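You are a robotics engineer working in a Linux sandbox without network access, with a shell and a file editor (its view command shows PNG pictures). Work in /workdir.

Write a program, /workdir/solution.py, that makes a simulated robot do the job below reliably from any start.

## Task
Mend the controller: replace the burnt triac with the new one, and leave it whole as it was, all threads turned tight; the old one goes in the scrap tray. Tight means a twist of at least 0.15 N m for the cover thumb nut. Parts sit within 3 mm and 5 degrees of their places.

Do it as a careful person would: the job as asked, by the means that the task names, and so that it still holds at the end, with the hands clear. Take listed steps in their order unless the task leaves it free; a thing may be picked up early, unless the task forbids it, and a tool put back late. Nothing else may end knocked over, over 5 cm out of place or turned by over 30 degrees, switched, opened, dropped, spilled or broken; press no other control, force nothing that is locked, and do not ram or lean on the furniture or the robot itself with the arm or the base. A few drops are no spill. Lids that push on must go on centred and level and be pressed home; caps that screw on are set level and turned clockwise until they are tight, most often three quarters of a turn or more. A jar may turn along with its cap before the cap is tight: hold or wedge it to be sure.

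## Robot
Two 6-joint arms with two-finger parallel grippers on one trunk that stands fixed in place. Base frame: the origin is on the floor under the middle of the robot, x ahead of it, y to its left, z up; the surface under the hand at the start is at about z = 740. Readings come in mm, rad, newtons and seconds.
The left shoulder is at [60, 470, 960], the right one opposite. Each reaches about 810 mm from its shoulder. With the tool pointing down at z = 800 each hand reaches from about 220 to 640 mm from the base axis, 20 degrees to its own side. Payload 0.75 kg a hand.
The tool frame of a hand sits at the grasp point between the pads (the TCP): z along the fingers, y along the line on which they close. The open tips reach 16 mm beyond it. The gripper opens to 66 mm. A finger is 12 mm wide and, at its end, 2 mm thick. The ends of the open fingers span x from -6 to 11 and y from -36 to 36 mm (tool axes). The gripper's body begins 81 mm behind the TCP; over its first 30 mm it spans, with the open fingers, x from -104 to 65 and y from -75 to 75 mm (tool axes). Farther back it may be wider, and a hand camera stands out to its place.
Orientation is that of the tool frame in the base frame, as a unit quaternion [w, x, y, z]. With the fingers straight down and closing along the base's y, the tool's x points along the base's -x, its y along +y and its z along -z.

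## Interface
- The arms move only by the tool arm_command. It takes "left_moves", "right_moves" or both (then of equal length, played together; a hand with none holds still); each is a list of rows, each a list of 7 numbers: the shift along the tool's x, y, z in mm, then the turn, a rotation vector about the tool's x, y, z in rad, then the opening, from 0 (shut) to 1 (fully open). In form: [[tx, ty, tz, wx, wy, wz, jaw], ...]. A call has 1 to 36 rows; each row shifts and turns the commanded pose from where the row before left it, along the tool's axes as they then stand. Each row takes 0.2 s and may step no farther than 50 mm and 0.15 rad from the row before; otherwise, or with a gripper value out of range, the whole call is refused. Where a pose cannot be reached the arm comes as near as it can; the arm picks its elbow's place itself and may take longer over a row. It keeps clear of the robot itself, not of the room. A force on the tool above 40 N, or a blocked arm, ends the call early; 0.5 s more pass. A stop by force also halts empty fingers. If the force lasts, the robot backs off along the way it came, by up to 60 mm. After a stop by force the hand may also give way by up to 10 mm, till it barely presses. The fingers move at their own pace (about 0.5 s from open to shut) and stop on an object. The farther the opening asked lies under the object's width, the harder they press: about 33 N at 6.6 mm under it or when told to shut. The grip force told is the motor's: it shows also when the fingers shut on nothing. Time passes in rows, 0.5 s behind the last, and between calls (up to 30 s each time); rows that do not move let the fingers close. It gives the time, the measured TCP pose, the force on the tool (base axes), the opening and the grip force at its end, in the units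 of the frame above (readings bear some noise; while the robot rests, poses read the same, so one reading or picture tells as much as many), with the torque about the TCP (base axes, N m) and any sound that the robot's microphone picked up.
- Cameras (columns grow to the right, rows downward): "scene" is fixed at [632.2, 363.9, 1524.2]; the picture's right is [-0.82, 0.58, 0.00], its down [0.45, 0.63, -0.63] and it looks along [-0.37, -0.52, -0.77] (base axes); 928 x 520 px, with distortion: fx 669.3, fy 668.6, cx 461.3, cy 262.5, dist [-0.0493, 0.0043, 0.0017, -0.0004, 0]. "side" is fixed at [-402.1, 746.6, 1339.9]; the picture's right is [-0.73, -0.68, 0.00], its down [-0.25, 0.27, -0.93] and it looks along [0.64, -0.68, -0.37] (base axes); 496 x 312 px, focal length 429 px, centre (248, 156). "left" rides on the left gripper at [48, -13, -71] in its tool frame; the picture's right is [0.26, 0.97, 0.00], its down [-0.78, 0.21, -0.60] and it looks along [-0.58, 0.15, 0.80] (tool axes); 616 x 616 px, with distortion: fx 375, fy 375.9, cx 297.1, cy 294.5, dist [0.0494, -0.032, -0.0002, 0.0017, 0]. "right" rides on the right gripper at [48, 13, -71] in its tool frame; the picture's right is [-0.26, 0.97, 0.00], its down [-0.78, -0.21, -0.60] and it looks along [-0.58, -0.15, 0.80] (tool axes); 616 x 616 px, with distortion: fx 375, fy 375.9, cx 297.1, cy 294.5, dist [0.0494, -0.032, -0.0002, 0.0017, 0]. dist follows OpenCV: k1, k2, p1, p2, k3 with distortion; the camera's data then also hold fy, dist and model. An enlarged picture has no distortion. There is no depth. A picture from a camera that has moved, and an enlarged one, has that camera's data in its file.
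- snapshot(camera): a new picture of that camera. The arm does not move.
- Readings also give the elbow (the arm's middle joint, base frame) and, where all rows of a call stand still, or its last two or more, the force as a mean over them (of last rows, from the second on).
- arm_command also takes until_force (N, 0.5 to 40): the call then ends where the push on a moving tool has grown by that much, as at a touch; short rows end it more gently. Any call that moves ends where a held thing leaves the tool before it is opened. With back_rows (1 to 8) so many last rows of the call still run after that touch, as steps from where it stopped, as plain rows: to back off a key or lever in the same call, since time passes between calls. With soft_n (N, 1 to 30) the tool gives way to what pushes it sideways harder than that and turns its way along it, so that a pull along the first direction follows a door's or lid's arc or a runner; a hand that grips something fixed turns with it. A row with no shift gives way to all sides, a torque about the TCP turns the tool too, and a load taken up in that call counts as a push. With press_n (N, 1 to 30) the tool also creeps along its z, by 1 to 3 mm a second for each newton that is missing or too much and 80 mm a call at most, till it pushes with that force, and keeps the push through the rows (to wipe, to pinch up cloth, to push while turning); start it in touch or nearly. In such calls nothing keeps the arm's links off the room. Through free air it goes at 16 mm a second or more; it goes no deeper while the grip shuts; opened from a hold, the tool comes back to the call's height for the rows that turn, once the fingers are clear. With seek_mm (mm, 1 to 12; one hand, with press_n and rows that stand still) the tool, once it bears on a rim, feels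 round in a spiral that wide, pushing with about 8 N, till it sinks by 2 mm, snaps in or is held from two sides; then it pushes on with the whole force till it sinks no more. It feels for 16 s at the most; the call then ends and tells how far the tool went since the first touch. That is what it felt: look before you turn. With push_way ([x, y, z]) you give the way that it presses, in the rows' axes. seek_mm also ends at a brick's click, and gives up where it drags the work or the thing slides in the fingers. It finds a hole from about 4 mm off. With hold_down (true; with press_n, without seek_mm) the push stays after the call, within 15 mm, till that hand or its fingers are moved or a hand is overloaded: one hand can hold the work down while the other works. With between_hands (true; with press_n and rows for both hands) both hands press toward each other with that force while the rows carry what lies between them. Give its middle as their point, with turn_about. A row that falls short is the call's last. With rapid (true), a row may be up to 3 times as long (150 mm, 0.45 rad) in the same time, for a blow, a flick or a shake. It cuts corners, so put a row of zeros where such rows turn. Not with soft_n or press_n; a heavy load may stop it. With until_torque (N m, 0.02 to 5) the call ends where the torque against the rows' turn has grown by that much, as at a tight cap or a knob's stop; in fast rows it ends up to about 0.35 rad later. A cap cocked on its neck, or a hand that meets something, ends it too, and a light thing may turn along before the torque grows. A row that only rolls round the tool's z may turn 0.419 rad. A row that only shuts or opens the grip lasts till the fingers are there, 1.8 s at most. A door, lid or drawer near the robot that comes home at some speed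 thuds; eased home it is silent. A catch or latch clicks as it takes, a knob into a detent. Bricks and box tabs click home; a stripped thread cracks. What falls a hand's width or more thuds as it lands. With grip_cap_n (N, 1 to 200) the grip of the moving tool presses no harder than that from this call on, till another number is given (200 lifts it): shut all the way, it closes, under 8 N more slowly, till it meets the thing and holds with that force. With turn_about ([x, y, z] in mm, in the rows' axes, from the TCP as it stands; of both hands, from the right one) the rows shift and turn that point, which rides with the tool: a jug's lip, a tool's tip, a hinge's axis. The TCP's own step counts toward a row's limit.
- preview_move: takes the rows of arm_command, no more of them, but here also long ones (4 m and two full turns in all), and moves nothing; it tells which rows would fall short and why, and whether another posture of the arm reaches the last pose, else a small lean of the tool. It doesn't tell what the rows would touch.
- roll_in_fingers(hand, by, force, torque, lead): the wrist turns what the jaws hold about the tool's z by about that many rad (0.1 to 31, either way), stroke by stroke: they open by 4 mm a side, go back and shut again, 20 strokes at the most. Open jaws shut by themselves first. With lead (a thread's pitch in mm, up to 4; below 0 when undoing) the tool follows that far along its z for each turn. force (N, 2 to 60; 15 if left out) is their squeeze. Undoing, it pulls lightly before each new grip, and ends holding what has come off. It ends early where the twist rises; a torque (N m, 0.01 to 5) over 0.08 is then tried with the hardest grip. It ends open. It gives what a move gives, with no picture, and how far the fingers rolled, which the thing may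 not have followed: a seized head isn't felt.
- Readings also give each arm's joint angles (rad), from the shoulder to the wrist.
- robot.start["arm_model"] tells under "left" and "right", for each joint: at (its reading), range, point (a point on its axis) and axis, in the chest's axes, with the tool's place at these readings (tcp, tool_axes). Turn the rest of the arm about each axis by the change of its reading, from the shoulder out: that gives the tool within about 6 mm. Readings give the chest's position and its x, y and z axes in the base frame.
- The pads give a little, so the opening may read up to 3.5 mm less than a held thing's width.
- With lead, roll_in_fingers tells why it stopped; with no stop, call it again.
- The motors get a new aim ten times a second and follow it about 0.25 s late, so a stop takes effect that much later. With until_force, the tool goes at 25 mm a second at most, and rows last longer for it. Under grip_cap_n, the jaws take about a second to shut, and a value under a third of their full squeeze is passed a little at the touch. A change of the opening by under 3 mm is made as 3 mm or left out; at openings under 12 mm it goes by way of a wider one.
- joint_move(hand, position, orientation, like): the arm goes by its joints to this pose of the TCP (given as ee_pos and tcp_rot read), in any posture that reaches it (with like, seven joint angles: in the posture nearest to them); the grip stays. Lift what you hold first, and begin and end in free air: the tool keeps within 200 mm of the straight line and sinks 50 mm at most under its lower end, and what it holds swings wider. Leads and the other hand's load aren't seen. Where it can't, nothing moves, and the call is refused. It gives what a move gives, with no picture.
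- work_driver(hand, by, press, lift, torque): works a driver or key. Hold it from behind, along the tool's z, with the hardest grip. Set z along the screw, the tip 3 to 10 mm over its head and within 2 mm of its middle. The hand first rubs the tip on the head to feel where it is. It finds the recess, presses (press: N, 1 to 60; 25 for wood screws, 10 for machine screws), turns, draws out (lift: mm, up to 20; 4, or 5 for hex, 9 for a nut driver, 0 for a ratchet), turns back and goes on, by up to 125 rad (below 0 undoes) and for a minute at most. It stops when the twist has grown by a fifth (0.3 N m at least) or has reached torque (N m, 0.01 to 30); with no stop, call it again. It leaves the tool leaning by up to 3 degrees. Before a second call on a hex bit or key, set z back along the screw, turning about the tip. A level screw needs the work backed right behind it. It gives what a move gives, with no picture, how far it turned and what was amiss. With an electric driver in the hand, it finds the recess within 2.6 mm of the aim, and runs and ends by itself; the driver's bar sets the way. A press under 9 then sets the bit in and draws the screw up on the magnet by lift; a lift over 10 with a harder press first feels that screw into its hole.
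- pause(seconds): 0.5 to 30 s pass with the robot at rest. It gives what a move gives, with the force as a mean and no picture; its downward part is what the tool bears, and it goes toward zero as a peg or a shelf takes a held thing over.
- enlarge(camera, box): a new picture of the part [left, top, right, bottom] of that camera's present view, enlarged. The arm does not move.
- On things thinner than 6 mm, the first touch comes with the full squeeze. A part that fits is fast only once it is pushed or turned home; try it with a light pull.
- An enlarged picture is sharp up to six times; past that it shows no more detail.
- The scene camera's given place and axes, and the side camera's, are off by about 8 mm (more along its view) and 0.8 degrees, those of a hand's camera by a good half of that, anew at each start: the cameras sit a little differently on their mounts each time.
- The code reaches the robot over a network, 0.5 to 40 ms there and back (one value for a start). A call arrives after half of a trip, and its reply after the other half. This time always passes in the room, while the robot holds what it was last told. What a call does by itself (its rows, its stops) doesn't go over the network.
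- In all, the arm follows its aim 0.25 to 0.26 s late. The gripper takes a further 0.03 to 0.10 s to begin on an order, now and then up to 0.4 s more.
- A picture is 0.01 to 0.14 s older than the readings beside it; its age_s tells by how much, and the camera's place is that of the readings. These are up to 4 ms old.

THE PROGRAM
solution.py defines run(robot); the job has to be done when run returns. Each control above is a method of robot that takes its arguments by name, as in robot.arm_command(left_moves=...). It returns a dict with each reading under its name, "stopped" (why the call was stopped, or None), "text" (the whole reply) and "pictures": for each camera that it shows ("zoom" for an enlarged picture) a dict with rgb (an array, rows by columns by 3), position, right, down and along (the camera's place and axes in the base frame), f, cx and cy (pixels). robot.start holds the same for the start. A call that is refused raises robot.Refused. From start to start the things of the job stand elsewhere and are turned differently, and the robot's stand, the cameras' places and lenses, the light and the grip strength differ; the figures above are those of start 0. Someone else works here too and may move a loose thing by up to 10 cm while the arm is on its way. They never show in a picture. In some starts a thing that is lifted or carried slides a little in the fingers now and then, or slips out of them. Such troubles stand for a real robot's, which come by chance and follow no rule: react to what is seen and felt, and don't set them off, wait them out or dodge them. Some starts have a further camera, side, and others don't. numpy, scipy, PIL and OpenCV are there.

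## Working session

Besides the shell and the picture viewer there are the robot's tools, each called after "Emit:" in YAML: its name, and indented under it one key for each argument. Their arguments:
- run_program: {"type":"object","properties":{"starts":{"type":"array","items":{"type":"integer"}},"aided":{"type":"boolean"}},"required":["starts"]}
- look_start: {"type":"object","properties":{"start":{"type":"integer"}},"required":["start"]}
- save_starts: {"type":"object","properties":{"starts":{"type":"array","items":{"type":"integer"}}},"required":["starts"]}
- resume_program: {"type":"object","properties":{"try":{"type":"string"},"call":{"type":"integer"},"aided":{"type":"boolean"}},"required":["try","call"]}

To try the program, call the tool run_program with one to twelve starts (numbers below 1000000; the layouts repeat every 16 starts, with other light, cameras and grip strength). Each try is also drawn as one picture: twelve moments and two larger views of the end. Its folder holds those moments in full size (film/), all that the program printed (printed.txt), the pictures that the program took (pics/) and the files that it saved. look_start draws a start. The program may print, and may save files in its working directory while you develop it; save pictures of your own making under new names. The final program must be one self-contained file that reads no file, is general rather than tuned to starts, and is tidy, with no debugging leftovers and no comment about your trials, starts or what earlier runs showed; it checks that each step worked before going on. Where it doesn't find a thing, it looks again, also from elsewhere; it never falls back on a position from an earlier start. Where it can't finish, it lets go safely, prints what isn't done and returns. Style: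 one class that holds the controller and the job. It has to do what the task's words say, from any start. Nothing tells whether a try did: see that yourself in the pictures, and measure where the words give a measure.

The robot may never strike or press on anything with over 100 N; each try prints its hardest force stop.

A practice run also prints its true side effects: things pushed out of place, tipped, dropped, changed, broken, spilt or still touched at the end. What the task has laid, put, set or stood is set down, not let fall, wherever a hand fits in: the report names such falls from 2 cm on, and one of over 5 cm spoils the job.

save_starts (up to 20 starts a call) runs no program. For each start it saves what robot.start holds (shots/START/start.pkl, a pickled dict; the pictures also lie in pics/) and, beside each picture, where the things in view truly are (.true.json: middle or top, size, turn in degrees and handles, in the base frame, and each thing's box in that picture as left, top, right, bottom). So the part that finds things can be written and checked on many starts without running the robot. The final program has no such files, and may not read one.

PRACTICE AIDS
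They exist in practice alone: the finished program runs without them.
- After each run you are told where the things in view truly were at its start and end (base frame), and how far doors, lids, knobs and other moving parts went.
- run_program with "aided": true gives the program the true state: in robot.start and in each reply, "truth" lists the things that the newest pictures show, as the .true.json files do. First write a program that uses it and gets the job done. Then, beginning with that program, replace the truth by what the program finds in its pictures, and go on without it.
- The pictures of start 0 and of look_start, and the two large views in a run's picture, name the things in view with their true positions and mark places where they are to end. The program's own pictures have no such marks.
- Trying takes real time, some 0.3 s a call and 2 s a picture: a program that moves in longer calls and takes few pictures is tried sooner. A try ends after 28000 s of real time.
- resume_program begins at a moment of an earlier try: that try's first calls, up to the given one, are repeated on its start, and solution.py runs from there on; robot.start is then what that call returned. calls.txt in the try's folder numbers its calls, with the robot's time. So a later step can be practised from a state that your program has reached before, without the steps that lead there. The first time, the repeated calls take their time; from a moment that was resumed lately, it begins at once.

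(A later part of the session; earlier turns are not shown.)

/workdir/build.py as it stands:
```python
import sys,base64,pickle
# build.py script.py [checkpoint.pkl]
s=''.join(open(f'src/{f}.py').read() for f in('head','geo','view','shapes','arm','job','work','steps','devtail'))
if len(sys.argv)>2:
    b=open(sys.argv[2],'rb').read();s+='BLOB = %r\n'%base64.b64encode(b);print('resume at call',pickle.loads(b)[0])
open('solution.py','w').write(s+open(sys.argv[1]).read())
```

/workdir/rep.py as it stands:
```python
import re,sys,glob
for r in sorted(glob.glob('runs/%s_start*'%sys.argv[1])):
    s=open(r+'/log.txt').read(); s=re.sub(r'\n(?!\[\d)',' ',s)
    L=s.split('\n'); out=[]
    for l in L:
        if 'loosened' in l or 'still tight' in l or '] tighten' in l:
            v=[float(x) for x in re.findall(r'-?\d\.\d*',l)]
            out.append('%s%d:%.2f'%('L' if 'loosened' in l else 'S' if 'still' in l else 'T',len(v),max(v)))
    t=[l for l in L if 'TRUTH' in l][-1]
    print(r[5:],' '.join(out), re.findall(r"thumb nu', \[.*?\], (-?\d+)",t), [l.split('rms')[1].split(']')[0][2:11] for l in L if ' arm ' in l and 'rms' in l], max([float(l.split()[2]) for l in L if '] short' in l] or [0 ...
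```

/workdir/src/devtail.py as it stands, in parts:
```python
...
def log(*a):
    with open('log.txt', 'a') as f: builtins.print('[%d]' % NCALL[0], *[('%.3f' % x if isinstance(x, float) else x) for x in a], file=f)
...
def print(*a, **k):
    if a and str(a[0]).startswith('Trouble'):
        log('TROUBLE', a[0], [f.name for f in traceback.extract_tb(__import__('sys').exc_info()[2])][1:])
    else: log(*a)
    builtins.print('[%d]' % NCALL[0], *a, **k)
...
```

```bash
cd /workdir; cat src/work.py; sed -n '/if free:/,/def bear/p' src/job.py
```

```text
    # ------------------------------------------------------------ finding things

    def see_controller(self, arm, near, ignore=0.0):
        """Measure the controller anew, so that its pose is truest at a point (own frame).
        From a poor viewpoint, shifts up to some millimetres can be ignored."""
        view = self.look(arm)
        found = locate(view, self.controller_outline, self.box, [4, 4, 2, .01, .01, .04], 30, (0, -0.05, 0.05))
        if found.fit < 0.7:
            farther = locate(view, self.controller_outline, self.box, [12, 12, 2, .01, .01, .15], 70,
                             np.linspace(-0.25, 0.25, 11), middle=near)
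            log('farther', found.fit, farther.fit, farther.seen)
            found = farther if farther.fit > found.fit + 0.1 else found
        log('controller', found.fit, found.seen, pose_gap(self.box, found.pose) * [1, 1, 1, 57, 57, 57])
        if found.fit < 0.55 or found.seen < 0.15:
            raise RuntimeError('the controller is not where it was')
        if stud_shift(self.box, found.pose) > ignore:
            self.place_controller(flat(apply(found.pose, near), yaw_of(found.pose)) @ pose(-np.array(near, float)))

    def find_again(self, arm, thing):
        """Measure a loose thing anew, near where it was."""
        size = 2 * np.linalg.norm(thing.half)
        view = self.look(arm, thing.pose[:3, 3], size + 45)
        reach = int(min(16 * view.f[0] / np.linalg.norm(view.pose[:3, 3] - thing.pose[:3, 3]), 110))
        yawed = shows_yaw(thing, thing.pose)
        for height, tilt in ((1.5, 0.01), (3, 0.15)):
            found = locate_thing(view, thing, thing.pose, [8, 8, height, tilt, tilt, .3 if yawed else .001], reach,
                                 (0, -0.15, 0.15) if yawed else (0,))
            log('sight', thing.name, found.fit, found.seen, pose_gap(thing.pose, found.pose) * [1, 1, 1, 57, 57, 57])
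            if found.fit > (0.75 if thing is self.cover else 0.55) and found.seen > 0.4:
                return self.note_pose(thing, found.pose)
        thing.missing = True
        raise RuntimeError('the %s is not where it was' % thing.name)

    def note_pose(self, thing, seen):
        """Small parts are taken to lie level; the cover is long enough to lean on things."""
        thing.pose, thing.missing = seen if thing is self.cover else resting(seen), False

    def support(self, view, uv, height):
        """The point seen at a pixel that lies at a height over whatever is beneath it."""
        for T, half in sorted(self.obstacles(), key=lambda box: -box[0][2, 3] - box[1][2]):
            point = on_level(view, uv, T[2, 3] + half[2] + height)[0]
            beside = box_distance([point - (height + 1) * UP], T, np.array(half))
            if min(half[:2]) > 20 and point[2] < self.level + 80 and beside < 3:
                return point
        point = on_level(view, uv, self.level + height)[0]
        on_board = (np.abs(apply(inverse(self.mat), point)[:2]) < np.add(MAT_HALF, 8)).all()
        return point if on_board else on_level(view, uv, self.level - BOARD_THICK + height)[0]

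    def spot(self, arm, thing):
        """Sightings of a thing that lies anywhere before the hand's camera."""
        view = self.look(arm)
        mask = thing.colour(*colours(view)[:3]) & (view.hidden == 0)
        mask = cv2.morphologyEx(mask.astype(np.uint8), cv2.MORPH_CLOSE, np.ones((7, 7)))
        mark, size = (SIGN - COVER_MIDDLE * UP, SIGN_HALF) if thing is self.cover else (0 * UP, thing.half)
        others = [t.pose[:3, 3] for t in self.things if t is not thing and t.pose is not None and not t.missing
                  and t not in (self.cover, self.tray)]
        for patch in blobs(mask, 120, 5):
            centre = self.support(view, patch.mean(0), thing.half.min() + mark[2])
            middle, short, long, yaw = footprint(on_level(view, patch, centre[2]))
            if not (0.9 * size.min() < short and 1.1 * size.max() < long < 2.8 * np.linalg.norm(size)):
                continue
            if np.hypot(*(middle - self.mat[:2, 3])) > 420 or any(np.hypot(*(centre - p)[:2]) < 14 for p in others):
                continue
            close = view if thing is self.cover else self.look(arm, centre, 2 * np.linalg.norm(thing.half) + 35)
            reach = int(8 * close.f[0] / np.linalg.norm(close.pose[:3, 3] - centre))
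            loose = 0.15 if thing is self.cover or abs(centre[2] - self.level - thing.half.min()) > 1 else 0.02
            scales = np.arange(0.76, 1.1, 0.06) if thing is self.cover else (0.94, 1, 1.06) if loose > 0.1 else (1,)
            for R in thing.rests:
                yawed = shows_yaw(thing, R)
                R = rot(UP * yaw * yawed) @ R
                height = centre[2] + half_height(thing, pose(0 * UP, R)) - thing.half.min()
                place = on_level(view, pixels(view, [*middle, centre[2]]), height)[0]
                found = locate_thing(close, thing, pose(place, R) @ pose(-mark),
                                     [10, 10, 60 * loose + 2, loose, loose, 9 if yawed else .001], reach,
                                     np.arange(0, 6.28, np.pi / 24) if yawed else (0,), scales, mark)
                if thing is not self.cover or found.fit > 0.7: log('  spot', thing.name, centre, short, long, found.fit, found.seen)
                yield found

    def search(self, arm, thing, near):
        """Look for a thing round a place, from one lookout after another."""
        thing.missing = True
        whole, sure = 0.9 if thing.half.max() < 30 else 0.65, 0.85 if thing is self.cover else 0.7
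        sightings = []
        for x, y in ((-30, 0), (-100, 0), (-60, 90), (-60, -90), (30, 60), (30, -60), (-140, 130), (-140, -130)):
            p = [np.clip(near[0] + x, 270, self.mat[0, 3] + 40), near[1] + y, self.level + 160]
            self.travel(arm, within_reach(arm, tool_at(p), spare=15), FULL_OPENING)
            sightings += [found for found in self.spot(arm, thing) if found.fit > 0.55 and found.seen > 0.5]
            if any(found.fit > sure and found.seen > whole for found in sightings):
                break
        if not sightings:
            raise RuntimeError('the %s is not to be found' % thing.name)
        self.note_pose(thing, max(sightings, key=lambda found: found.fit * min(found.seen, whole)).pose)
        log('found', thing.name, thing.pose[:3, 3], np.degrees(rotvec(thing.pose[:3, :3])))

    # ------------------------------------------------------------ taking and putting

    def close_on(self, arm, goal, width, above=20.0):
        """Lower the open hand to a pose, and shut it on something of this width."""
        over = pose(above * (UP - goal[2, 1] * goal[:3, 1])) @ goal
        self.move(arm, over, step=20)
        self.settle(arm, over, TIPS, 1.5, 2)
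        self.move(arm, goal, step=8)
        self.settle(arm, goal, TIPS, 0.8, 3)
        if np.linalg.norm(apply(self.tool(arm), TIPS) - apply(goal, TIPS)) > 5:
            raise RuntimeError('something is in the way of the %s fingers' % arm.side)
        self.relax(arm)
        self.grip(arm, 0)
        log('gripped', arm.opening)
        if not width - 4.5 < arm.opening < width + 1.5:
            raise RuntimeError('the %s hand closed to %.0f mm on a thing of %.0f mm' % (arm.side, arm.opening, width))

    def note_hold(self, arm, thing, grasp):
        """The thing is in the hand: squared by the fingers, and otherwise as it stood."""
        off = inverse(self.tool(arm)) @ thing.pose @ grasp
        arm.hold = twist([off[0, 3], 0, off[2, 3], 0, rotvec(off[:3, :3])[1], 0]) @ inverse(grasp)
        arm.held, arm.width, thing.fitted = thing, arm.opening, False

    def take(self, arm, thing, grasp):
        """Pick up a loose thing. grasp: the tool's pose in the thing's frame."""
        width, height = width_in(thing, grasp), 2 * half_height(thing, thing.pose)
        self.travel(arm, raised(thing.pose @ grasp, height + 20), min(width + 14, FULL_OPENING))
        self.find_again(arm, thing)
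        self.close_on(arm, thing.pose @ grasp, width, height + 2)
        self.note_hold(arm, thing, grasp)
        if thing is self.cover and self.over_controller(thing):
            self.lift_straight(arm)
        else:
            self.rise(arm, 15)

    def lift_straight(self, arm):
        """Lift in short steps, so that nothing jams on the studs."""
        start = self.tool(arm)
        for height in (5, 11, 19, 28, 40):
            self.bear(arm, raised(start, height))

    def over_controller(self, thing):
        return (np.abs(apply(inverse(self.box), thing.pose[:3, 3])[:2]) < np.add(COVER_HALF, 5)).all()

    def check_hold(self, arm):
        """Measure how the held thing sits in the fingers. Tells whether that could be made out."""
        thing = arm.held
        view = self.look(arm, apply(self.tool(arm) @ arm.hold, 0 * UP), 2 * np.linalg.norm(thing.half) + 25)
        view.hidden = view.clear
        found = locate(view, moved(thing.shape, pose(-TIPS) @ arm.hold), view.tool @ pose(TIPS),
                       [4, 0.3, 3, .01, .2, .01], 60, middle=arm.hold[:3, 3] - TIPS)
        slip = inverse(view.tool @ pose(TIPS)) @ found.pose
        log('hold', thing.name, found.fit, found.seen, pose_gap(np.eye(4), slip) * [1, 1, 1, 57, 57, 57])
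        if found.fit > 0.55:
            arm.hold = pose(TIPS) @ slip @ pose(-TIPS) @ arm.hold
        return found.fit > 0.55

    def confirm_hold(self, arm):
        if not self.check_hold(arm):
            raise RuntimeError('the %s has shifted in the fingers' % arm.held.name)

    def carry(self, arm, goal, height):
        """Carry the held thing to a height over its goal."""
        self.travel(arm, raised(goal, height) @ inverse(arm.hold))

    def let_go(self, arm, height):
        thing = arm.held
        self.relax(arm)
        thing.pose, arm.held = resting(self.tool(arm) @ arm.hold), None
        self.grip(arm, arm.width + 13)
        self.rise(arm, height)

    def put_down(self, arm, goal):
        """Set the held thing down, at a pose in which it just touches."""
        thing = arm.held
        self.carry(arm, goal, 16)
        self.check_hold(arm)
        tool = goal @ inverse(arm.hold)
        self.move(arm, raised(tool, 6), step=8)
        self.settle(arm, raised(tool, 6), TIPS, 1.5, 1)
        self.bear(arm, raised(tool, -1.5), -2 * UP, 4)
        log('put', thing.name, pose_gap(tool, self.tool(arm)) * [1, 1, 1, 57, 57, 57])
        self.let_go(arm, 2 * half_height(thing, goal) + 18)
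        thing.pose[2, 3] = goal[2, 3] - half_height(thing, goal) + half_height(thing, thing.pose)

    # ------------------------------------------------------------ choosing grasps and places

    def feasible(self, arm, thing, tool, grasp):
        """Room that the open hand has at a pose of the tool; below zero if the arm can't take it well."""
        if spare_reach(arm, raised(tool, 40)) < 15:
            return -50
        q = posture(arm, tool)
        if abs(q[5]) > 2.7 or abs(q[3]) > 1.3 or not 0.35 < q[4] < 2.05:
            return -50
        return self.room(apply(tool, hand_points(width_in(thing, grasp) + 14)), [thing.name])

    def best_grasp(self, arm, thing, start, tools):
        """Room and grasp for the first of these tool poses that has plenty of room, or else for the roomiest."""
        best = (-99, None)
        for tool in tools:
            grasp = inverse(start) @ tool
            best = max(best, (self.feasible(arm, thing, tool, grasp), grasp), key=lambda plan: plan[0])
            if best[0] > 8:
                break
        return best

    def top_grasp(self, arm, thing, start):
        """A grasp from above, leaned outward if the reach calls for it."""
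        if thing is self.cover:
            return self.best_grasp(arm, thing, start, (
                start @ tips_at([0, y, -2.4], yaw, lean) for y in (0, -20, 20) for lean in (0, 0.25, -0.25, 0.5, -0.5)
                for yaw in (np.pi / 2, -np.pi / 2)))
        yaws = [np.arctan2(start[1, k], start[0, k]) + turn for k in (1, 0, 2) if abs(start[2, k]) < 0.7
                and thing.half[k] < 30 for turn in (-np.pi / 2, np.pi / 2)]
        yaws = sorted(yaws[:2], key=np.cos, reverse=True) + yaws[2:] if shows_yaw(thing, start) else ROUND_TURNS
        p = start[:3, 3] - 2 * UP
        return self.best_grasp(arm, thing, start, (within_reach(arm, tips_at(p, yaw), p, 20) for yaw in yaws))

    def next_grasp(self, arm, thing, start, wanted):
        """The grasp that brings a part on: the wanted one if it stands upright, else one that can tip it up."""
        p = start[:3, 3]
        if start[2, 2] > 0.7:
            tools = [start @ wanted] if thing.turns else [flat(p, yaw) @ wanted for yaw in ROUND_TURNS]
        else:
            turns = np.arange(0, 6.2, np.pi if thing.turns else np.pi / 8)
            ways = [start[:3, 2]] if start[2, 2] > -0.7 else [rot(UP * turn) @ start[:3, 0] for turn in turns]
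            tools = [tips_at(p - 1.5 * UP - 2 * way, np.arctan2(-way[1], -way[0]), -0.73) for way in ways]
        return self.best_grasp(arm, thing, start, tools)

    def open_place(self, arm, thing, grasp, R, wanted):
        """A place and a turn for a part, held at orientation R, with room for this grasp and the next."""
        height = self.level + half_height(thing, pose(0 * UP, R))
        side = 1 if arm is self.left else -1
        spots = [apply(self.mat, [x, side * y, 0])[:2] for x in range(-75, 50, 20) for y in range(70, 251, 20)]
        best = (4, None)
        for p in sorted(spots, key=lambda p: np.hypot(*(p - thing.pose[:2, 3]))):
            if self.room([[*p, height]], [thing.name]) < 30:
                continue
            for turn in sorted(np.arange(-np.pi, np.pi, np.pi / 8), key=abs):
                goal = pose([*p, height], rot(UP * turn) @ R)
                room = self.feasible(arm, thing, goal @ grasp, grasp)
                if room > best[0]:
                    room = min(room, self.next_grasp(arm, thing, resting(goal), wanted)[0])
                    best = max(best, (room, goal), key=lambda plan: plan[0])
                if best[0] > 15:
                    return goal
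        if best[1] is None:
            raise RuntimeError('there is no room to turn the %s' % thing.name)
        return best[1]

    def fetch(self, arm, thing, wanted):
        """Take a loose part by the wanted grasp, after moving it into the open and standing it up where need be."""
        for _ in range(6):
            if not thing.turns and thing.pose[2, 2] > 0.7:
                thing.pose = pose(thing.pose[:3, 3])
            start = thing.pose
            room, grasp = self.next_grasp(arm, thing, start, wanted)
            log('plan', thing.name, start[2, 2], room)
            if room < (6 if shows_yaw(thing, start) else 2):
                grasp, R = self.top_grasp(arm, thing, start)[1], start[:3, :3]
            elif start[2, 2] < 0.7:
                R = rot((start @ grasp)[:3, 1] * QUARTER_TURN) @ start[:3, :3]
            elif thing in self.nuts:
                thing.pose = start @ grasp @ inverse(wanted)
                return self.take(arm, thing, wanted)
            else:
                return self.take(arm, thing, grasp)
            goal = self.open_place(arm, thing, grasp, R, wanted)
            self.take(arm, thing, grasp)
            self.put_down(arm, goal)
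            if not thing.turns:
                self.search(arm, thing, goal[:3, 3])
        raise RuntimeError('the %s does not stand up' % thing.name)
        if free:
            short = np.linalg.norm((self.tool(arm) - true_pose(arm, q))[:3, 3])
            if short > 6: log('short', short, (self.tool(arm) - true_pose(arm, q))[:3, 3], [f.name for f in traceback.extract_stack()][-4:])
            if short > 22:
                raise RuntimeError('the %s hand is held up' % arm.side)
            learn_servo(arm, arm.q - q, ways)

    def settle(self, arm, goal, point=(0, 0, 0), within=0.5, tries=5, height=0.6):
        """Bring a point of the tool precisely to where it is at the goal, by the joints that do it best.
        After so many tries, it asks for less and less precision."""
        goal = within_reach(arm, goal, apply(goal, point), -3)
        weight = np.array([1, 1, height, 45, 45, 45])
        if np.linalg.norm(pose_gap(self.tool(arm), goal) * weight) > 5:
            self.move(arm, goal, step=12)
        for attempt in range(tries + 4):
            gap = pose_gap(self.tool(arm) @ pose(point), goal @ pose(point)) * weight
            if np.linalg.norm(gap) > 15:
                raise RuntimeError('the %s hand does not get to where it is sent' % arm.side)
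            enough = within + 0.25 * max(attempt + 1 - tries, 0)
            change = best_change(arm, gap, weight * [2, 2, 1, 1, 1, 1], weight, point)
            if not change.any() or (np.hypot(*gap[:2]) < enough and np.linalg.norm(gap[2:]) < 2.5 * enough):
                break
            q, ways = arm.q + change, np.sign(change)
            self.play(arm, [self.aim_for(arm, (arm.q + q) / 2, ways), self.aim_for(arm, q, ways)])
            learn_servo(arm, arm.q - q, ways)
        gap = pose_gap(self.tool(arm) @ pose(point), goal @ pose(point))  # LOG
        if np.hypot(*gap[:2]) > 1.5 * within: log('settled', attempt, gap * [1, 1, 1, 1000, 1000, 1000])

    def bear(self, arm, goal, push=(0, 0, 0), rows=3, **options):
```

```bash
cd /workdir; cat t6.py; cat runs/054_start204/printed.txt; ls runs | tail -30; cat runs/053_start204/printed.txt; cat runs/052*/printed.txt; sed -n 440,545p runs/051_start204/calls.txt | tr '\n' ';'
```

```text
def look(robot, tag):
    r = robot.snapshot(camera='right')
    t = [(t['name'][-4:], [round(v,1) for v in t['centre']], int(t['yaw']), t['tilt']) for t in r.get('truth') or [] if ('nut' in t['name'] and t['centre'][2] > 780) or 'hous' in t['name'] or 'cream' in t['name']]
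    builtins.print(tag, t)
def rd(r):
    builtins.print('   ', r['right_ee_pos'], r['right_joint angles'][-1], r['right_contact_force'], r['right_moment'], r['right_grip_width'], r['stopped'])
def run(robot):
    rd(robot.start)
    look(robot, 'before')
    for k in range(24):
        rd(robot.arm_command(right_moves=[[0, 0, 0, 0, 0, 0.04, 0]]))
        if k % 4 == 2: look(robot, k)
    [375.1, -165.1, 813.2] 0.157 [1.2, 4.1, 10.9] [-0.12, 0.05, -0.18] 22.4 None
before [('over', [380.0, -102.0, 790.0], -96, 0), (' nut', [373.0, -168.0, 801.0], -37, 0), ('sing', [380.0, -102.0, 781.0], -96, 0)]
    [375.1, -165.1, 813.2] 0.185 [1.5, 3.3, 8.1] [0.05, 0.02, 0.19] 22.4 None
    [375.1, -165.2, 813.3] 0.213 [2.6, 2.1, 6.7] [-0.03, -0.16, 0.28] 22.4 None
    [375.0, -165.3, 813.2] 0.262 [0.6, 2.3, 6.5] [0.06, -0.07, 0.25] 22.4 None
2 [('over', [380.0, -102.0, 790.0], -96, 0), (' nut', [372.0, -168.0, 801.0], -42, 0), ('sing', [380.0, -102.0, 781.0], -96, 0)]
    [374.9, -165.5, 813.2] 0.291 [0.3, 1.1, 5.7] [0.01, -0.2, 0.33] 22.4 None
    [375.0, -165.5, 813.0] 0.335 [0.0, 1.8, 10.6] [-0.15, -0.03, 0.32] 22.4 None
    [374.9, -165.7, 812.9] 0.372 [-1.5, 0.3, 6.3] [-0.16, -0.06, 0.33] 22.4 None
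    [375.0, -165.7, 812.8] 0.415 [-1.1, 0.8, 8.9] [-0.16, 0.01, 0.34] 22.7 None
6 [('over', [380.0, -102.0, 790.0], -96, 0), (' nut', [372.0, -168.0, 801.0], -47, 0), ('sing', [380.0, -102.0, 781.0], -96, 0)]
    [375.0, -165.7, 812.6] 0.457 [1.1, 2.4, 9.6] [-0.12, 0.03, 0.3] 22.7 None
    [374.9, -165.9, 812.5] 0.485 [0.9, 1.6, 7.0] [-0.07, -0.05, 0.34] 22.7 None
    [375.1, -165.8, 812.0] 0.529 [0.2, 1.4, 9.7] [-0.13, 0.03, 0.25] 23.0 None
    [375.0, -165.9, 811.8] 0.572 [0.2, 2.4, 9.9] [-0.11, 0.02, 0.22] 23.0 None
10 [('over', [380.0, -102.0, 790.0], -96, 0), (' nut', [372.0, -168.0, 801.0], -48, 0), ('sing', [380.0, -102.0, 781.0], -96, 0)]
    [374.9, -166.0, 811.7] 0.62 [1.8, 2.5, 8.6] [-0.08, 0.04, 0.19] 23.0 None
    [374.8, -166.1, 811.5] 0.656 [1.4, 2.0, 9.1] [-0.09, -0.01, 0.13] 23.0 None
    [374.6, -166.1, 811.4] 0.696 [0.7, 3.0, 7.4] [-0.1, 0.02, 0.18] 22.7 None
    [374.5, -166.1, 811.3] 0.738 [-0.4, 3.1, 8.6] [-0.1, 0.0, 0.12] 22.7 None
14 [('over', [380.0, -102.0, 790.0], -96, 0), (' nut', [372.0, -168.0, 801.0], -48, 0), ('sing', [380.0, -102.0, 781.0], -96, 0)]
    [374.2, -166.2, 811.2] 0.778 [0.9, 1.2, 5.8] [-0.07, -0.02, 0.13] 22.7 None
    [374.1, -166.5, 810.9] 0.819 [1.0, 2.2, 5.4] [0.01, -0.09, 0.19] 22.4 None
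    [373.8, -166.5, 810.9] 0.855 [-0.8, 2.0, 7.5] [-0.05, -0.06, 0.2] 22.4 None
    [373.3, -166.3, 811.2] 0.892 [-0.8, 1.6, 8.3] [-0.01, -0.04, 0.35] 22.4 None
18 [('over', [380.0, -102.0, 790.0], -96, 0), (' nut', [372.0, -168.0, 801.0], -48, 0), ('sing', [380.0, -102.0, 781.0], -96, 0)]
    [372.9, -166.3, 811.2] 0.934 [-0.4, 2.7, 6.6] [-0.01, -0.05, 0.4] 22.4 None
    [372.6, -166.5, 811.0] 0.969 [-1.0, 2.1, 6.6] [-0.02, -0.04, 0.39] 22.4 None
    [372.2, -166.4, 811.0] 1.005 [-1.9, 1.4, 6.4] [0.06, -0.07, 0.37] 22.7 None
    [372.0, -166.3, 811.0] 1.052 [-2.8, 1.0, 5.3] [0.06, -0.1, 0.35] 22.7 None
22 [('over', [380.0, -102.0, 790.0], -96, 0), (' nut', [372.0, -168.0, 801.0], -49, 0), ('sing', [380.0, -102.0, 781.0], -96, 0)]
    [371.6, -166.1, 811.0] 1.096 [-2.0, 2.0, 8.6] [0.11, 0.01, 0.27] 22.7 None
047_start121
048_start121
049_start121
050_start123
050_start124
050_start125
050_start126
050_start127
050_start128
050_start129
050_start130
050_start131
050_start132
050_start133
050_start134
051_start200
051_start201
051_start202
051_start203
051_start204
051_start205
051_start206
051_start207
051_start208
051_start209
051_start210
051_start211
053_start204
054_start204
055_start204
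Traceback (most recent call last):
  File "solution.py", line 2117, in run
    m.reach_nut(nut)
    ~~~~~~~~~~~^^^^^
  File "solution.py", line 1664, in reach_nut
    self.hover_over(self.right, nut, NUT_GRASP, 34, 36)
    ~~~~~~~~~~~~~~~^^^^^^^^^^^^^^^^^^^^^^^^^^^^^^^^^^^^
  File "solution.py", line 1532, in hover_over
    self.travel(arm, raised(self.box @ thing.seat @ grasp, height), opening)
    ~~~~~~~~~~~^^^^^^^^^^^^^^^^^^^^^^^^^^^^^^^^^^^^^^^^^^^^^^^^^^^^^^^^^^^^^
  File "solution.py", line 1050, in travel
    self.move(arm, *way, goal, opening=opening)
    ~~~~~~~~~^^^^^^^^^^^^^^^^^^^^^^^^^^^^^^^^^^
  File "solution.py", line 944, in move
    raise RuntimeError('the %s hand is held up' % arm.side)
RuntimeError: the right hand is held up
440 508.3 s arm_command;441 508.4 s snapshot;442 510.2 s arm_command;443 510.2 s enlarge;444 510.9 s arm_command;445 511.9 s arm_command;446 512.8 s arm_command;447 513.8 s arm_command;448 514.7 s arm_command;449 515.6 s arm_command;450 516.5 s arm_command;451 517.5 s arm_command;452 519.2 s arm_command;453 519.3 s enlarge;454 519.3 s snapshot;455 520.5 s arm_command;456 520.5 s enlarge;457 520.6 s snapshot;458 522.0 s arm_command;459 523.3 s arm_command;460 524.6 s arm_command;461 527.1 s arm_command;462 527.1 s snapshot;463 528.4 s arm_command;464 529.5 s arm_command;465 529.6 s snapshot;466 530.8 s arm_command;467 532.1 s arm_command;468 533.0 s arm_command;469 536.5 s arm_command;470 536.6 s enlarge;471 537.3 s arm_command;472 538.3 s arm_command;473 539.2 s arm_command;474 540.1 s arm_command;475 543.8 s arm_command;476 544.7 s arm_command;477 548.2 s arm_command;478 548.2 s enlarge;479 549.3 s arm_command;480 550.2 s arm_command;481 551.1 s arm_command;482 554.7 s arm_command;483 555.6 s arm_command;484 559.1 s arm_command;485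 559.1 s enlarge;486 560.1 s arm_command;487 561.1 s arm_command;488 562.0 s arm_command;489 562.9 s arm_command;490 566.6 s arm_command;491 567.5 s arm_command;492 571.1 s arm_command;493 571.1 s enlarge;494 572.1 s arm_command;495 573.1 s arm_command;496 574.0 s arm_command;497 575.1 s arm_command;498 576.0 s arm_command;499 579.5 s arm_command;500 580.4 s arm_command;501 584.0 s arm_command;502 584.0 s enlarge;503 585.0 s arm_command;504 585.9 s arm_command;505 586.8 s arm_command;506 599.0 s arm_command;507 606.7 s arm_command;508 607.6 s arm_command;509 611.1 s arm_command;510 611.2 s enlarge;511 612.1 s arm_command;512 613.1 s arm_command;513 614.0 s arm_command;514 614.9 s arm_command;515 627.0 s arm_command;516 635.1 s arm_command;517 635.8 s arm_command;518 636.5 s joint_move;519 638.6 s arm_command;520 639.6 s arm_command;521 640.3 s arm_command;522 641.0 s arm_command;523 641.8 s arm_command;524 642.5 s arm_command;525 643.2 s arm_command;526 643.9 s arm_command;527 644.7 s arm_command;528 644.7 s enlarge;529 645.7 s arm_command;530 646.6 s arm_command;531 647.5 s arm_command;532 648.7 s arm_command;533 649.4 s arm_command;534 650.1 s arm_command;535 650.9 s arm_command;536 651.6 s arm_command;537 652.3 s arm_command;538 653.0 s arm_command;539 653.8 s arm_command;540 654.7 s arm_command;541 655.4 s arm_command;542 656.5 s arm_command;543 659.1 s arm_command;544 659.1 s snapshot;545 661.0 s arm_command;cat: 'runs/052*/printed.txt': No such file or directory
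```

```bash
cd /workdir; python3 - <<'E'
import re,glob
for r in sorted(glob.glob('runs/050_start*')):
    s=open(r+'/log.txt').read(); s=re.sub(r'\n(?!\[\d)',' ',s)
    T=[l for l in s.split('\n') if 'TRUTH' in l]
    out=[]
    for l in T[-4:]:
        t=eval(l.split('TRUTH')[1]); h=[x for x in t if 'controller hou' in x[0]]
        if not h: out.append('?'); continue
        h=h[0]
        n=sorted([x for x in t if 'thumb' in x[0] and x[1][2]>790],key=lambda x:x[1][1])
        out.append([(x[2]-h[2],x[1][2]) for x in n])
    print(r,out)
E
python3 rep.py 050
```

```text
runs/050_start123 [[(31, 801)], [(32, 801), (60, 801)], [(32, 801), (60, 801)], [(32, 801), (60, 801)]]
runs/050_start124 [[(50, 801)], [(51, 801), (17, 801)], [(50, 801), (17, 801)], [(50, 801), (17, 801)]]
runs/050_start125 [[(53, 801)], [(54, 801), (56, 801)], [(54, 801), (56, 801)], [(53, 801), (55, 801)]]
runs/050_start126 [[(88, 801)], [(88, 801), (51, 801)], [(88, 801), (51, 801)], [(89, 801), (51, 801)]]
runs/050_start127 [[(84, 801)], [(84, 801), (38, 801)], [(85, 801), (38, 801)], [(85, 801), (38, 801)]]
runs/050_start128 [[(51, 801)], [(51, 801), (55, 801)], [(51, 801), (55, 801)], [(51, 801), (55, 801)]]
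runs/050_start129 [[(50, 801)], [(50, 801), (40, 801)], [(50, 801), (40, 801)], [(50, 801), (39, 801)]]
runs/050_start130 [[(45, 801)], [(44, 801), (35, 801)], [(44, 801), (35, 801)], [(44, 801), (35, 801)]]
runs/050_start131 [[(48, 801)], [(48, 801), (14, 801)], [(48, 801), (14, 801)], [(48, 801), (15, 801)]]
runs/050_start132 [[(54, 801)], [(54, 801), (54, 801)], [(54, 801), (54, 801)], [(54, 801), (54, 801)]]
runs/050_start133 [[(51, 801)], [(52, 801), (37, 801)], [(52, 801), (37, 801)], [(52, 801), (37, 801)]]
runs/050_start134 [[(60, 801)], [(60, 801), (55, 801)], [(60, 801), (55, 801)], [(60, 801), (56, 801)]]
050_start123 L13:0.14 L15:0.17 T8:0.31 T2:0.28 ['-30', '-58'] ['0.49 0.42', '0.25 0.33'] 7.758
050_start124 L17:0.20 L20:0.19 T5:0.31 T6:0.28 ['-72', '-39'] ['0.49 0.87', '0.33 0.55'] 6.873
050_start125 L16:0.19 L17:0.17 T9:0.30 T3:0.30 ['-34', '-36'] ['1.55 1.16', '0.32 1.23'] 0
050_start126 L17:0.18 L13:0.13 T7:0.27 T3:0.29 ['-39', '-1'] ['0.42 0.6 ', '0.4  0.27'] 0
050_start127 L21:0.19 L15:0.18 T13:0.29 T11:0.29 ['-51', '-4'] ['1.12 0.82', '0.41 0.34'] 0
050_start128 L18:0.21 L15:0.20 T12:0.31 T4:0.29 ['-35', '-39'] ['0.36 0.31', '0.4  0.21'] 6.101
050_start129 L16:0.15 L15:0.15 T3:0.27 T11:0.30 ['-50', '-39'] ['1.88 1.18', '0.74 1.06'] 13.123
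050_start130 L13:0.15 L15:0.19 T4:0.28 T15:0.32 ['-54', '-45'] ['1.12 1.08', '0.51 0.68'] 6.959
050_start131 L16:0.19 L15:0.16 T11:0.28 T9:0.31 ['-75', '-42'] ['0.39 0.51', '0.36 0.63'] 6.049
050_start132 L18:0.19 L13:0.16 T9:0.28 T2:0.32 ['-36', '-36'] ['0.41 0.41', '0.23 0.23'] 7.314
050_start133 L18:0.21 L14:0.16 T3:0.32 T3:0.28 ['-53', '-38'] ['0.41 0.35', '0.29 0.55'] 6.051
050_start134 L14:0.15 L18:0.19 T12:0.27 T4:0.28 ['-34', '-30'] ['0.4  0.61', '0.37 0.34'] 0
```

```bash
cd /workdir; ls runs/051_start204/pics | grep png | tail -32 | tr '\n' ' '; cat pf.py; P=runs/051_start204/pics; python3 pf.py 3 0.75 $P/544_right.png $P/556_right.png $P/660_right.png $P/672_right.png $P/675_right.png $P/687_right.png
```

```text
510_right.png 515_zoom.png 523_zoom.png 531_zoom.png 539_zoom.png 549_zoom.png 558_zoom.png 577_zoom.png 593_right.png 595_zoom.png 604_zoom.png 605_right.png 607_zoom.png 608_right.png 618_right.png 621_right.png 626_zoom.png 634_zoom.png 642_zoom.png 654_zoom.png 662_zoom.png 671_zoom.png 681_zoom.png 699_zoom.png 713_right.png 715_zoom.png 724_zoom.png 725_right.png 727_zoom.png 728_right.png 741_right.png 751_right.png # pf.py cols scale files...
from dev import *
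cols,sc=int(sys.argv[1]),float(sys.argv[2]); ims=[]
for f in sys.argv[3:]:
    im=cv2.imread(f); im=cv2.resize(im,(int(616*sc),int(616*sc*im.shape[0]/im.shape[1])),interpolation=cv2.INTER_AREA)
    cv2.putText(im,f.split('/')[-1],(4,14),0,0.5,(0,255,255),1); ims.append(im)
grid(ims,cols)[ WARN:0@0.431] global loadsave.cpp:275 findDecoder imread_('runs/051_start204/pics/544_right.png'): can't open/read file: check file path/integrity
Traceback (most recent call last):
  File "/workdir/pf.py", line 5, in <module>
    im=cv2.imread(f); im=cv2.resize(im,(int(616*sc),int(616*sc*im.shape[0]/im.shape[1])),interpolation=cv2.INTER_AREA)
                                                               ^^^^^^^^
AttributeError: 'NoneType' object has no attribute 'shape'
```

View /workdir/view/a.png

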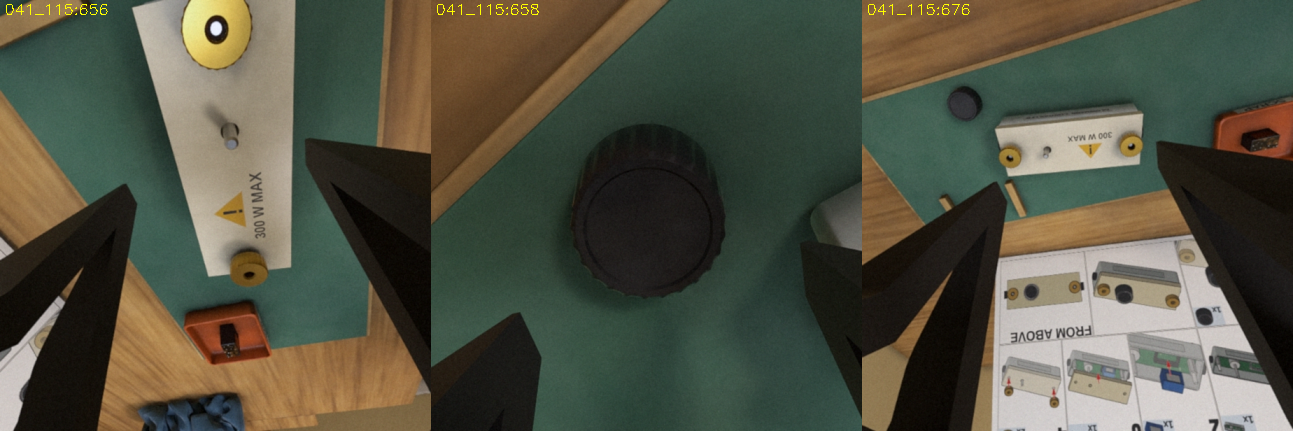

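```bash
cd /workdir; P=runs/051_start204/pics; python3 pf.py 3 0.7 $P/577_zoom.png $P/593_right.png $P/605_right.png $P/713_right.png $P/725_right.png $P/728_right.png $P/741_right.png $P/751_right.png $P/727_zoom.png
```

```text
(no output)
```

View /workdir/view/a.png

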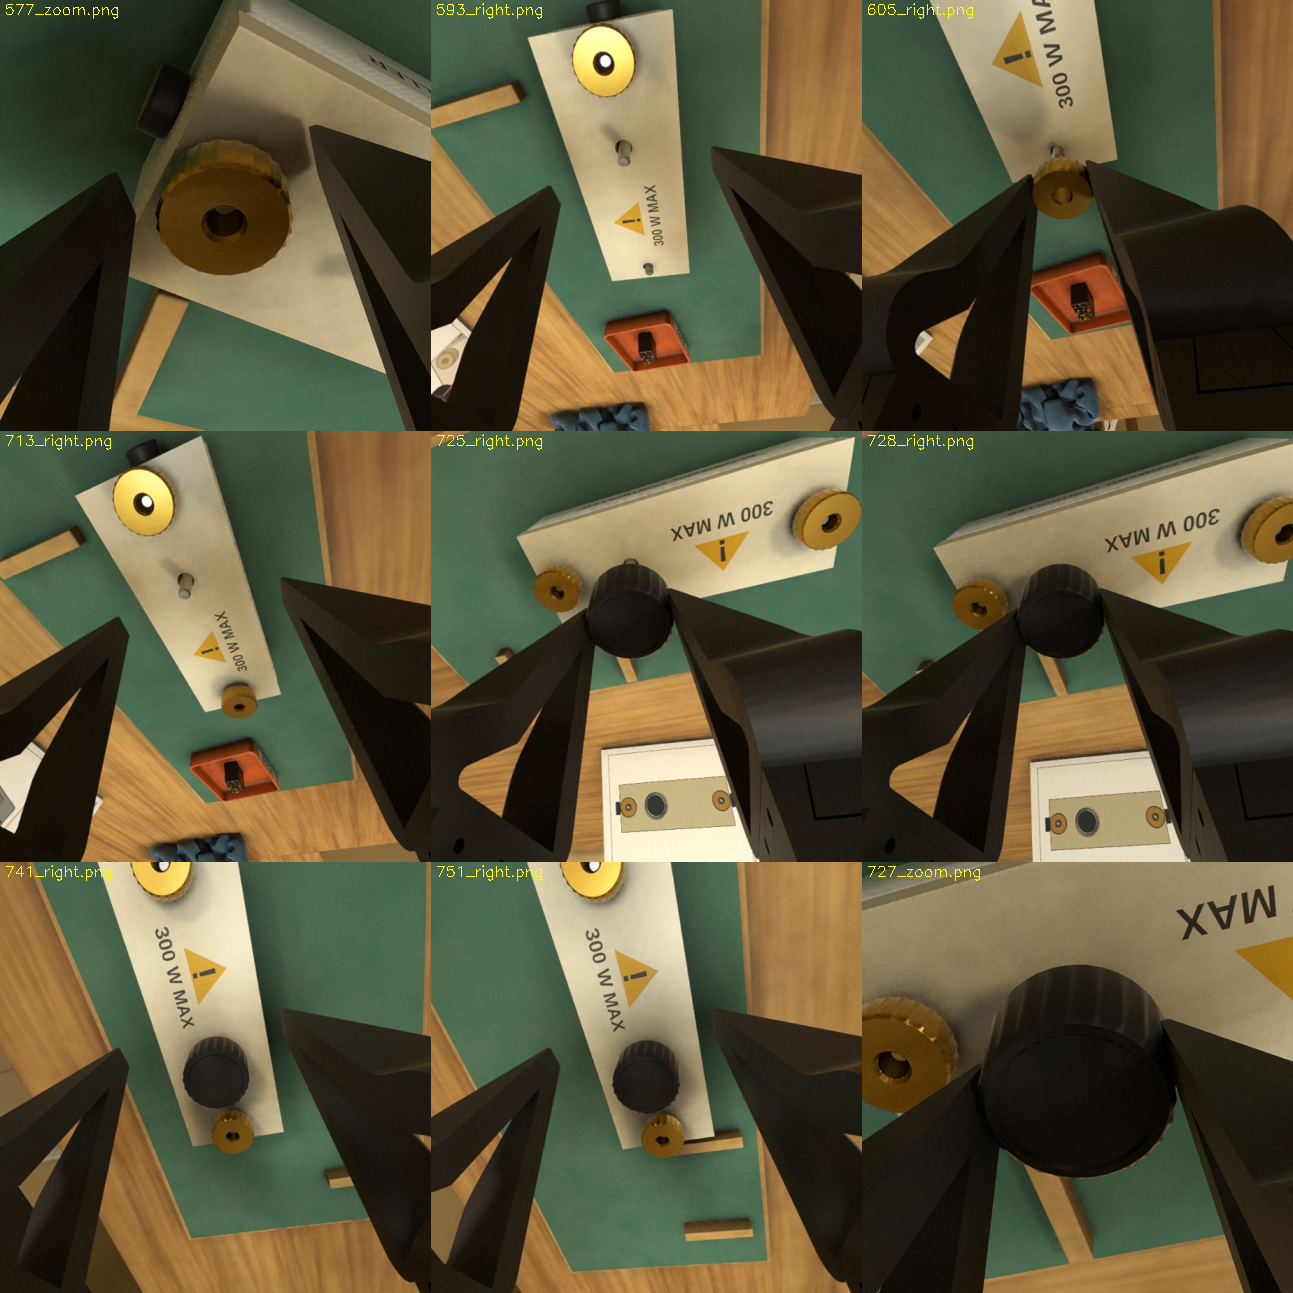

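```bash
cd /workdir; cat > t10.py <<'E'
def run(robot):
    r = robot.start
    builtins.print(r['time_s'], r['right_ee_pos'], r['right_contact_force'], r['right_grip_width'])
    robot.snapshot(camera='scene'); robot.snapshot(camera='right')
E
python3 build.py t10.py
```

```text
(no output)
```

Emit:
resume_program:
  try: "051_start204"
  call: 657

```text
start 204: the program ran to its end; ended at 836 s after 2 calls; force stops 0; side effects: none; picture: runs/056_start204/film.png
truly, at the start (base frame, mm): cream cover middle [444.0, -47.0, 790.0], turned -90.0 degrees; triac middle [304.0, 71.0, 759.0], turned -17.0 degrees; cover thumb nut middle [444.0, 19.0, 801.0], turned -90.0 degrees; cover thumb nut middle [444.0, -113.0, 801.0], turned -90.0 degrees; black controller knob middle [444.0, -73.0, 807.0], turned -90.0 degrees; scrap tray top [429.0, 139.0, 755.0], turned -85.0 degrees; scrap tray middle [429.0, 139.0, 760.0], turned -85.0 degrees; controller housing middle [444.0, -47.0, 781.0], turned -90.0 degrees; green project board middle [399.0, -47.0, 751.0], turned -90.0 degrees
truly, at the end (base frame, mm): cream cover middle [398.0, -37.0, 790.0], turned -94.0 degrees; cover thumb nut middle [373.0, -261.0, 757.0], turned -78.0 degrees; cover thumb nut middle [393.0, -103.0, 801.0], turned -45.0 degrees; black controller knob middle [354.0, -237.0, 760.0], turned -92.0 degrees; burnt triac middle [431.0, 137.0, 766.0], turned -91.0 degrees; scrap tray top [429.0, 139.0, 755.0], turned -86.0 degrees; controller housing middle [398.0, -37.0, 781.0], turned -94.0 degrees; green project board middle [400.0, -47.0, 751.0], turned -90.0 degrees; scrap tray middle [429.0, 139.0, 760.0], turned -86.0 degrees; controller leaflet middle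 [731.0, -40.0, 873.0], turned -95.0 degrees; blue t-shirt middle [603.0, 484.0, 786.0], its own corners (two of the hem, then the upper outer ends) [[561.0, 386.0, 742.0], [579.0, 418.0, 741.0], [642.0, 387.0, 770.0], [629.0, 388.0, 744.0]], the middle of its top edge [624.0, 543.0, 819.0], 12% lying open
836.1 [376.9, -30.4, 810.7] [2.6, 3.9, -1.7] 36.1
```

```bash
cd /workdir; python3 - <<'E'
def T(r): return [float(l.split()[1]) for l in open('runs/%s_start204/calls.txt'%r) if l[0].isdigit()]
a=T('051')
for r in ('053','054','055','056'):
    b=T(r); d=[(k+1,round(y-x,1)) for k,(x,y) in enumerate(zip(a,b))]
    last=0; out=[]
    for k,v in d:
        if abs(v-last)>0.25: out.append((k,v)); last=v
    print(r,len(b),out[:20])
E
```

```text
053 798 []
054 563 [(533, -0.7), (537, -1.3), (542, -2.4), (543, -4.3), (544, -3.6), (545, -4.7), (546, -4.0), (547, -4.8), (549, -5.2), (551, -5.6), (552, -6.5), (554, -8.6), (555, -8.0), (556, -7.2), (557, -8.2), (558, -7.6), (559, -6.8), (560, -7.1), (561, -7.4), (562, -8.3)]
055 660 [(554, -0.3), (574, 0.0), (615, 1.4), (625, 5.1), (628, 4.8), (634, 11.6), (636, 13.5), (659, 12.3)]
056 659 [(554, -0.4), (600, -0.1), (615, 2.1), (616, 2.4), (625, 4.6), (626, 8.5), (634, 19.7), (636, 21.6), (658, 20.4), (659, 19.2)]
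```

View /workdir/runs/053_start204/film.png

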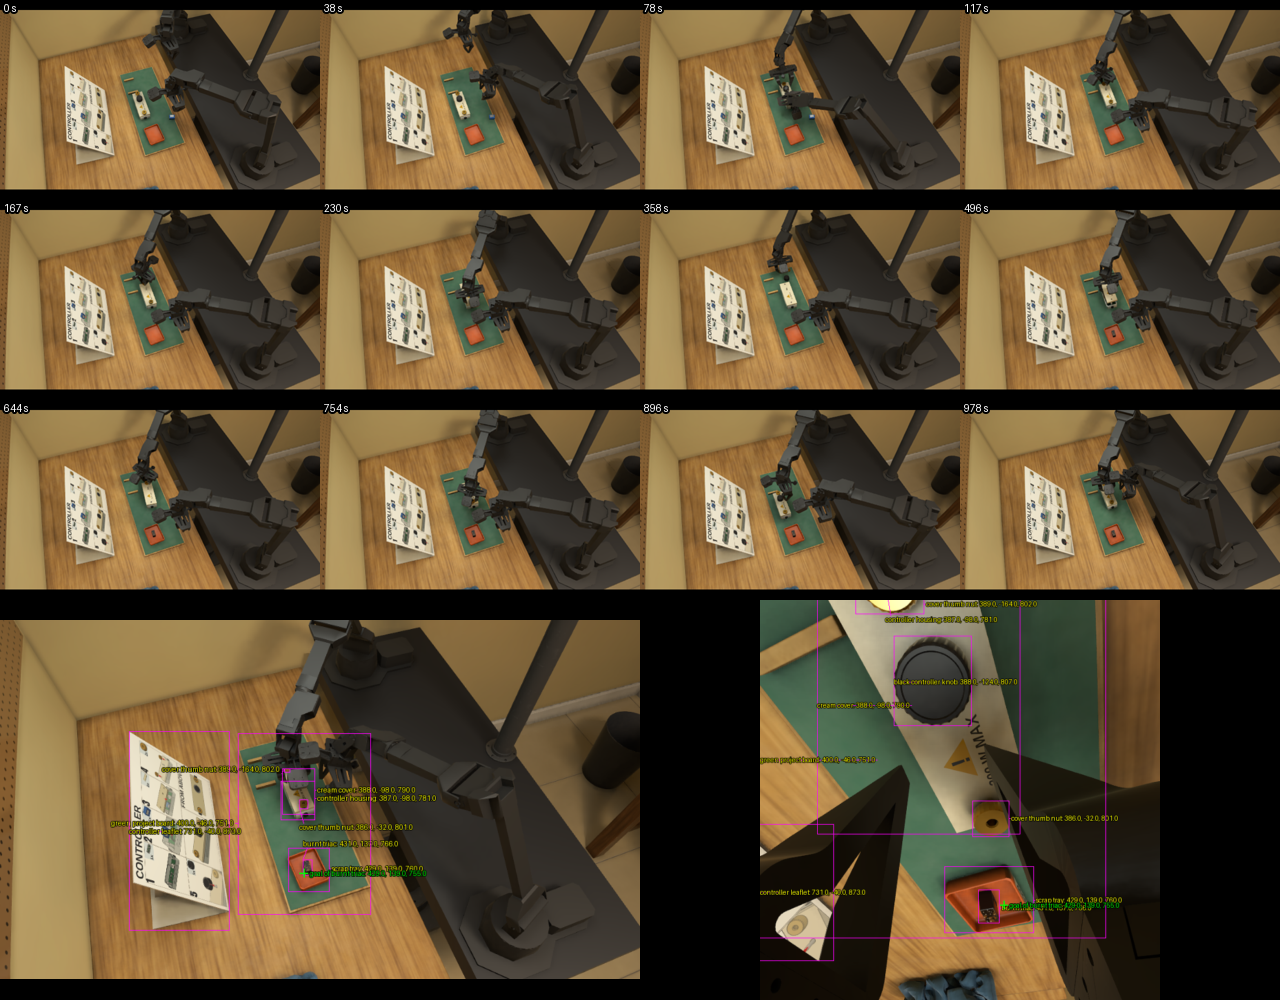

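Emit:
resume_program:
  try: "053_start204"
  call: 676

```text
start 204: the program ran to its end; ended at 845 s after 2 calls; force stops 0; side effects: mend box was pushed out of place; mend knob is still touched; picture: runs/057_start204/film.png
truly, at the start (base frame, mm): cream cover middle [444.0, -47.0, 790.0], turned -90.0 degrees; triac middle [304.0, 71.0, 759.0], turned -17.0 degrees; cover thumb nut middle [444.0, 19.0, 801.0], turned -90.0 degrees; cover thumb nut middle [444.0, -113.0, 801.0], turned -90.0 degrees; black controller knob middle [444.0, -73.0, 807.0], turned -90.0 degrees; scrap tray top [429.0, 139.0, 755.0], turned -85.0 degrees; scrap tray middle [429.0, 139.0, 760.0], turned -85.0 degrees; controller housing middle [444.0, -47.0, 781.0], turned -90.0 degrees; green project board middle [399.0, -47.0, 751.0], turned -90.0 degrees
truly, at the end (base frame, mm): cream cover middle [391.0, 2.0, 790.0], turned -85.0 degrees; cover thumb nut middle [418.0, -297.0, 757.0], turned 26.0 degrees; cover thumb nut middle [397.0, -64.0, 801.0], turned -35.0 degrees; black controller knob middle [372.0, -127.0, 823.0], turned -91.0 degrees; burnt triac middle [431.0, 137.0, 766.0], turned -91.0 degrees; scrap tray top [429.0, 139.0, 755.0], turned -86.0 degrees; green project board middle [400.0, -46.0, 751.0], turned -90.0 degrees; controller housing middle [391.0, 1.0, 781.0], turned -85.0 degrees; scrap tray middle [429.0, 139.0, 760.0], turned -86.0 degrees; controller leaflet middle [731.0, -40.0, 873.0], turned -95.0 degrees; blue t-shirt middle [603.0, 484.0, 786.0], its own corners (two of the hem, then the upper outer ends) [[561.0, 386.0, 742.0], [579.0, 418.0, 741.0], [642.0, 387.0, 770.0], [629.0, 388.0, 744.0]], the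 middle of its top edge [624.0, 543.0, 819.0], 12% lying open
845.0 [376.5, -125.0, 836.2] [-2.1, -1.7, 1.2] 32.2
```

Emit:
resume_program:
  try: "051_start200"
  call: 1

```text
start 200: the program ran to its end; ended at 1 s after 2 calls; force stops 0; side effects: none; picture: runs/058_start200/film.png
truly, at the start (base frame, mm): cream cover middle [444.0, -97.0, 790.0], turned -90.0 degrees; triac middle [301.0, 94.0, 759.0], turned -178.0 degrees; cover thumb nut middle [444.0, -31.0, 801.0], turned -90.0 degrees; cover thumb nut middle [444.0, -163.0, 801.0], turned -90.0 degrees; black controller knob middle [444.0, -123.0, 807.0], turned -90.0 degrees; scrap tray top [407.0, 101.0, 755.0], turned 23.0 degrees; scrap tray middle [407.0, 101.0, 760.0], turned 23.0 degrees; controller housing middle [444.0, -97.0, 781.0], turned -90.0 degrees; green project board middle [399.0, -97.0, 751.0], turned -90.0 degrees
truly, at the end (base frame, mm): cream cover middle [444.0, -97.0, 790.0], turned -90.0 degrees; triac middle [301.0, 94.0, 759.0], turned -178.0 degrees; cover thumb nut middle [444.0, -31.0, 801.0], turned -90.0 degrees; cover thumb nut middle [444.0, -163.0, 801.0], turned -90.0 degrees; black controller knob middle [444.0, -123.0, 807.0], turned -90.0 degrees; scrap tray top [407.0, 101.0, 755.0], turned 23.0 degrees; scrap tray middle [407.0, 101.0, 760.0], turned 23.0 degrees; controller housing middle [444.0, -97.0, 781.0], turned -90.0 degrees; green project board middle [399.0, -97.0, 751.0], turned -90.0 degrees
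0.8 [296.4, -193.8, 1090.1] [-0.2, -0.7, -1.6] 66.1
```

Emit:
resume_program:
  try: "051_start201"
  call: 1

```text
start 201: the program ran to its end; ended at 1 s after 2 calls; force stops 0; side effects: none; picture: runs/059_start201/film.png
truly, at the start (base frame, mm): cream cover middle [444.0, -97.0, 790.0], turned -90.0 degrees; triac middle [309.0, 38.0, 759.0], turned -66.0 degrees; cover thumb nut middle [444.0, -31.0, 801.0], turned -90.0 degrees; cover thumb nut middle [444.0, -163.0, 801.0], turned -90.0 degrees; black controller knob middle [444.0, -123.0, 807.0], turned -90.0 degrees; scrap tray top [394.0, 75.0, 755.0], turned -13.0 degrees; controller housing middle [444.0, -97.0, 781.0], turned -90.0 degrees; green project board middle [399.0, -97.0, 751.0], turned -90.0 degrees; scrap tray middle [394.0, 75.0, 760.0], turned -13.0 degrees
truly, at the end (base frame, mm): cream cover middle [444.0, -97.0, 790.0], turned -90.0 degrees; triac middle [309.0, 38.0, 759.0], turned -66.0 degrees; cover thumb nut middle [444.0, -31.0, 801.0], turned -90.0 degrees; cover thumb nut middle [444.0, -163.0, 801.0], turned -90.0 degrees; black controller knob middle [444.0, -123.0, 807.0], turned -90.0 degrees; scrap tray top [394.0, 75.0, 755.0], turned -13.0 degrees; controller housing middle [444.0, -97.0, 781.0], turned -90.0 degrees; green project board middle [399.0, -97.0, 751.0], turned -90.0 degrees; scrap tray middle [394.0, 75.0, 760.0], turned -13.0 degrees
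0.8 [314.9, -160.6, 1049.6] [-0.7, -0.5, -0.3] 66.0
```

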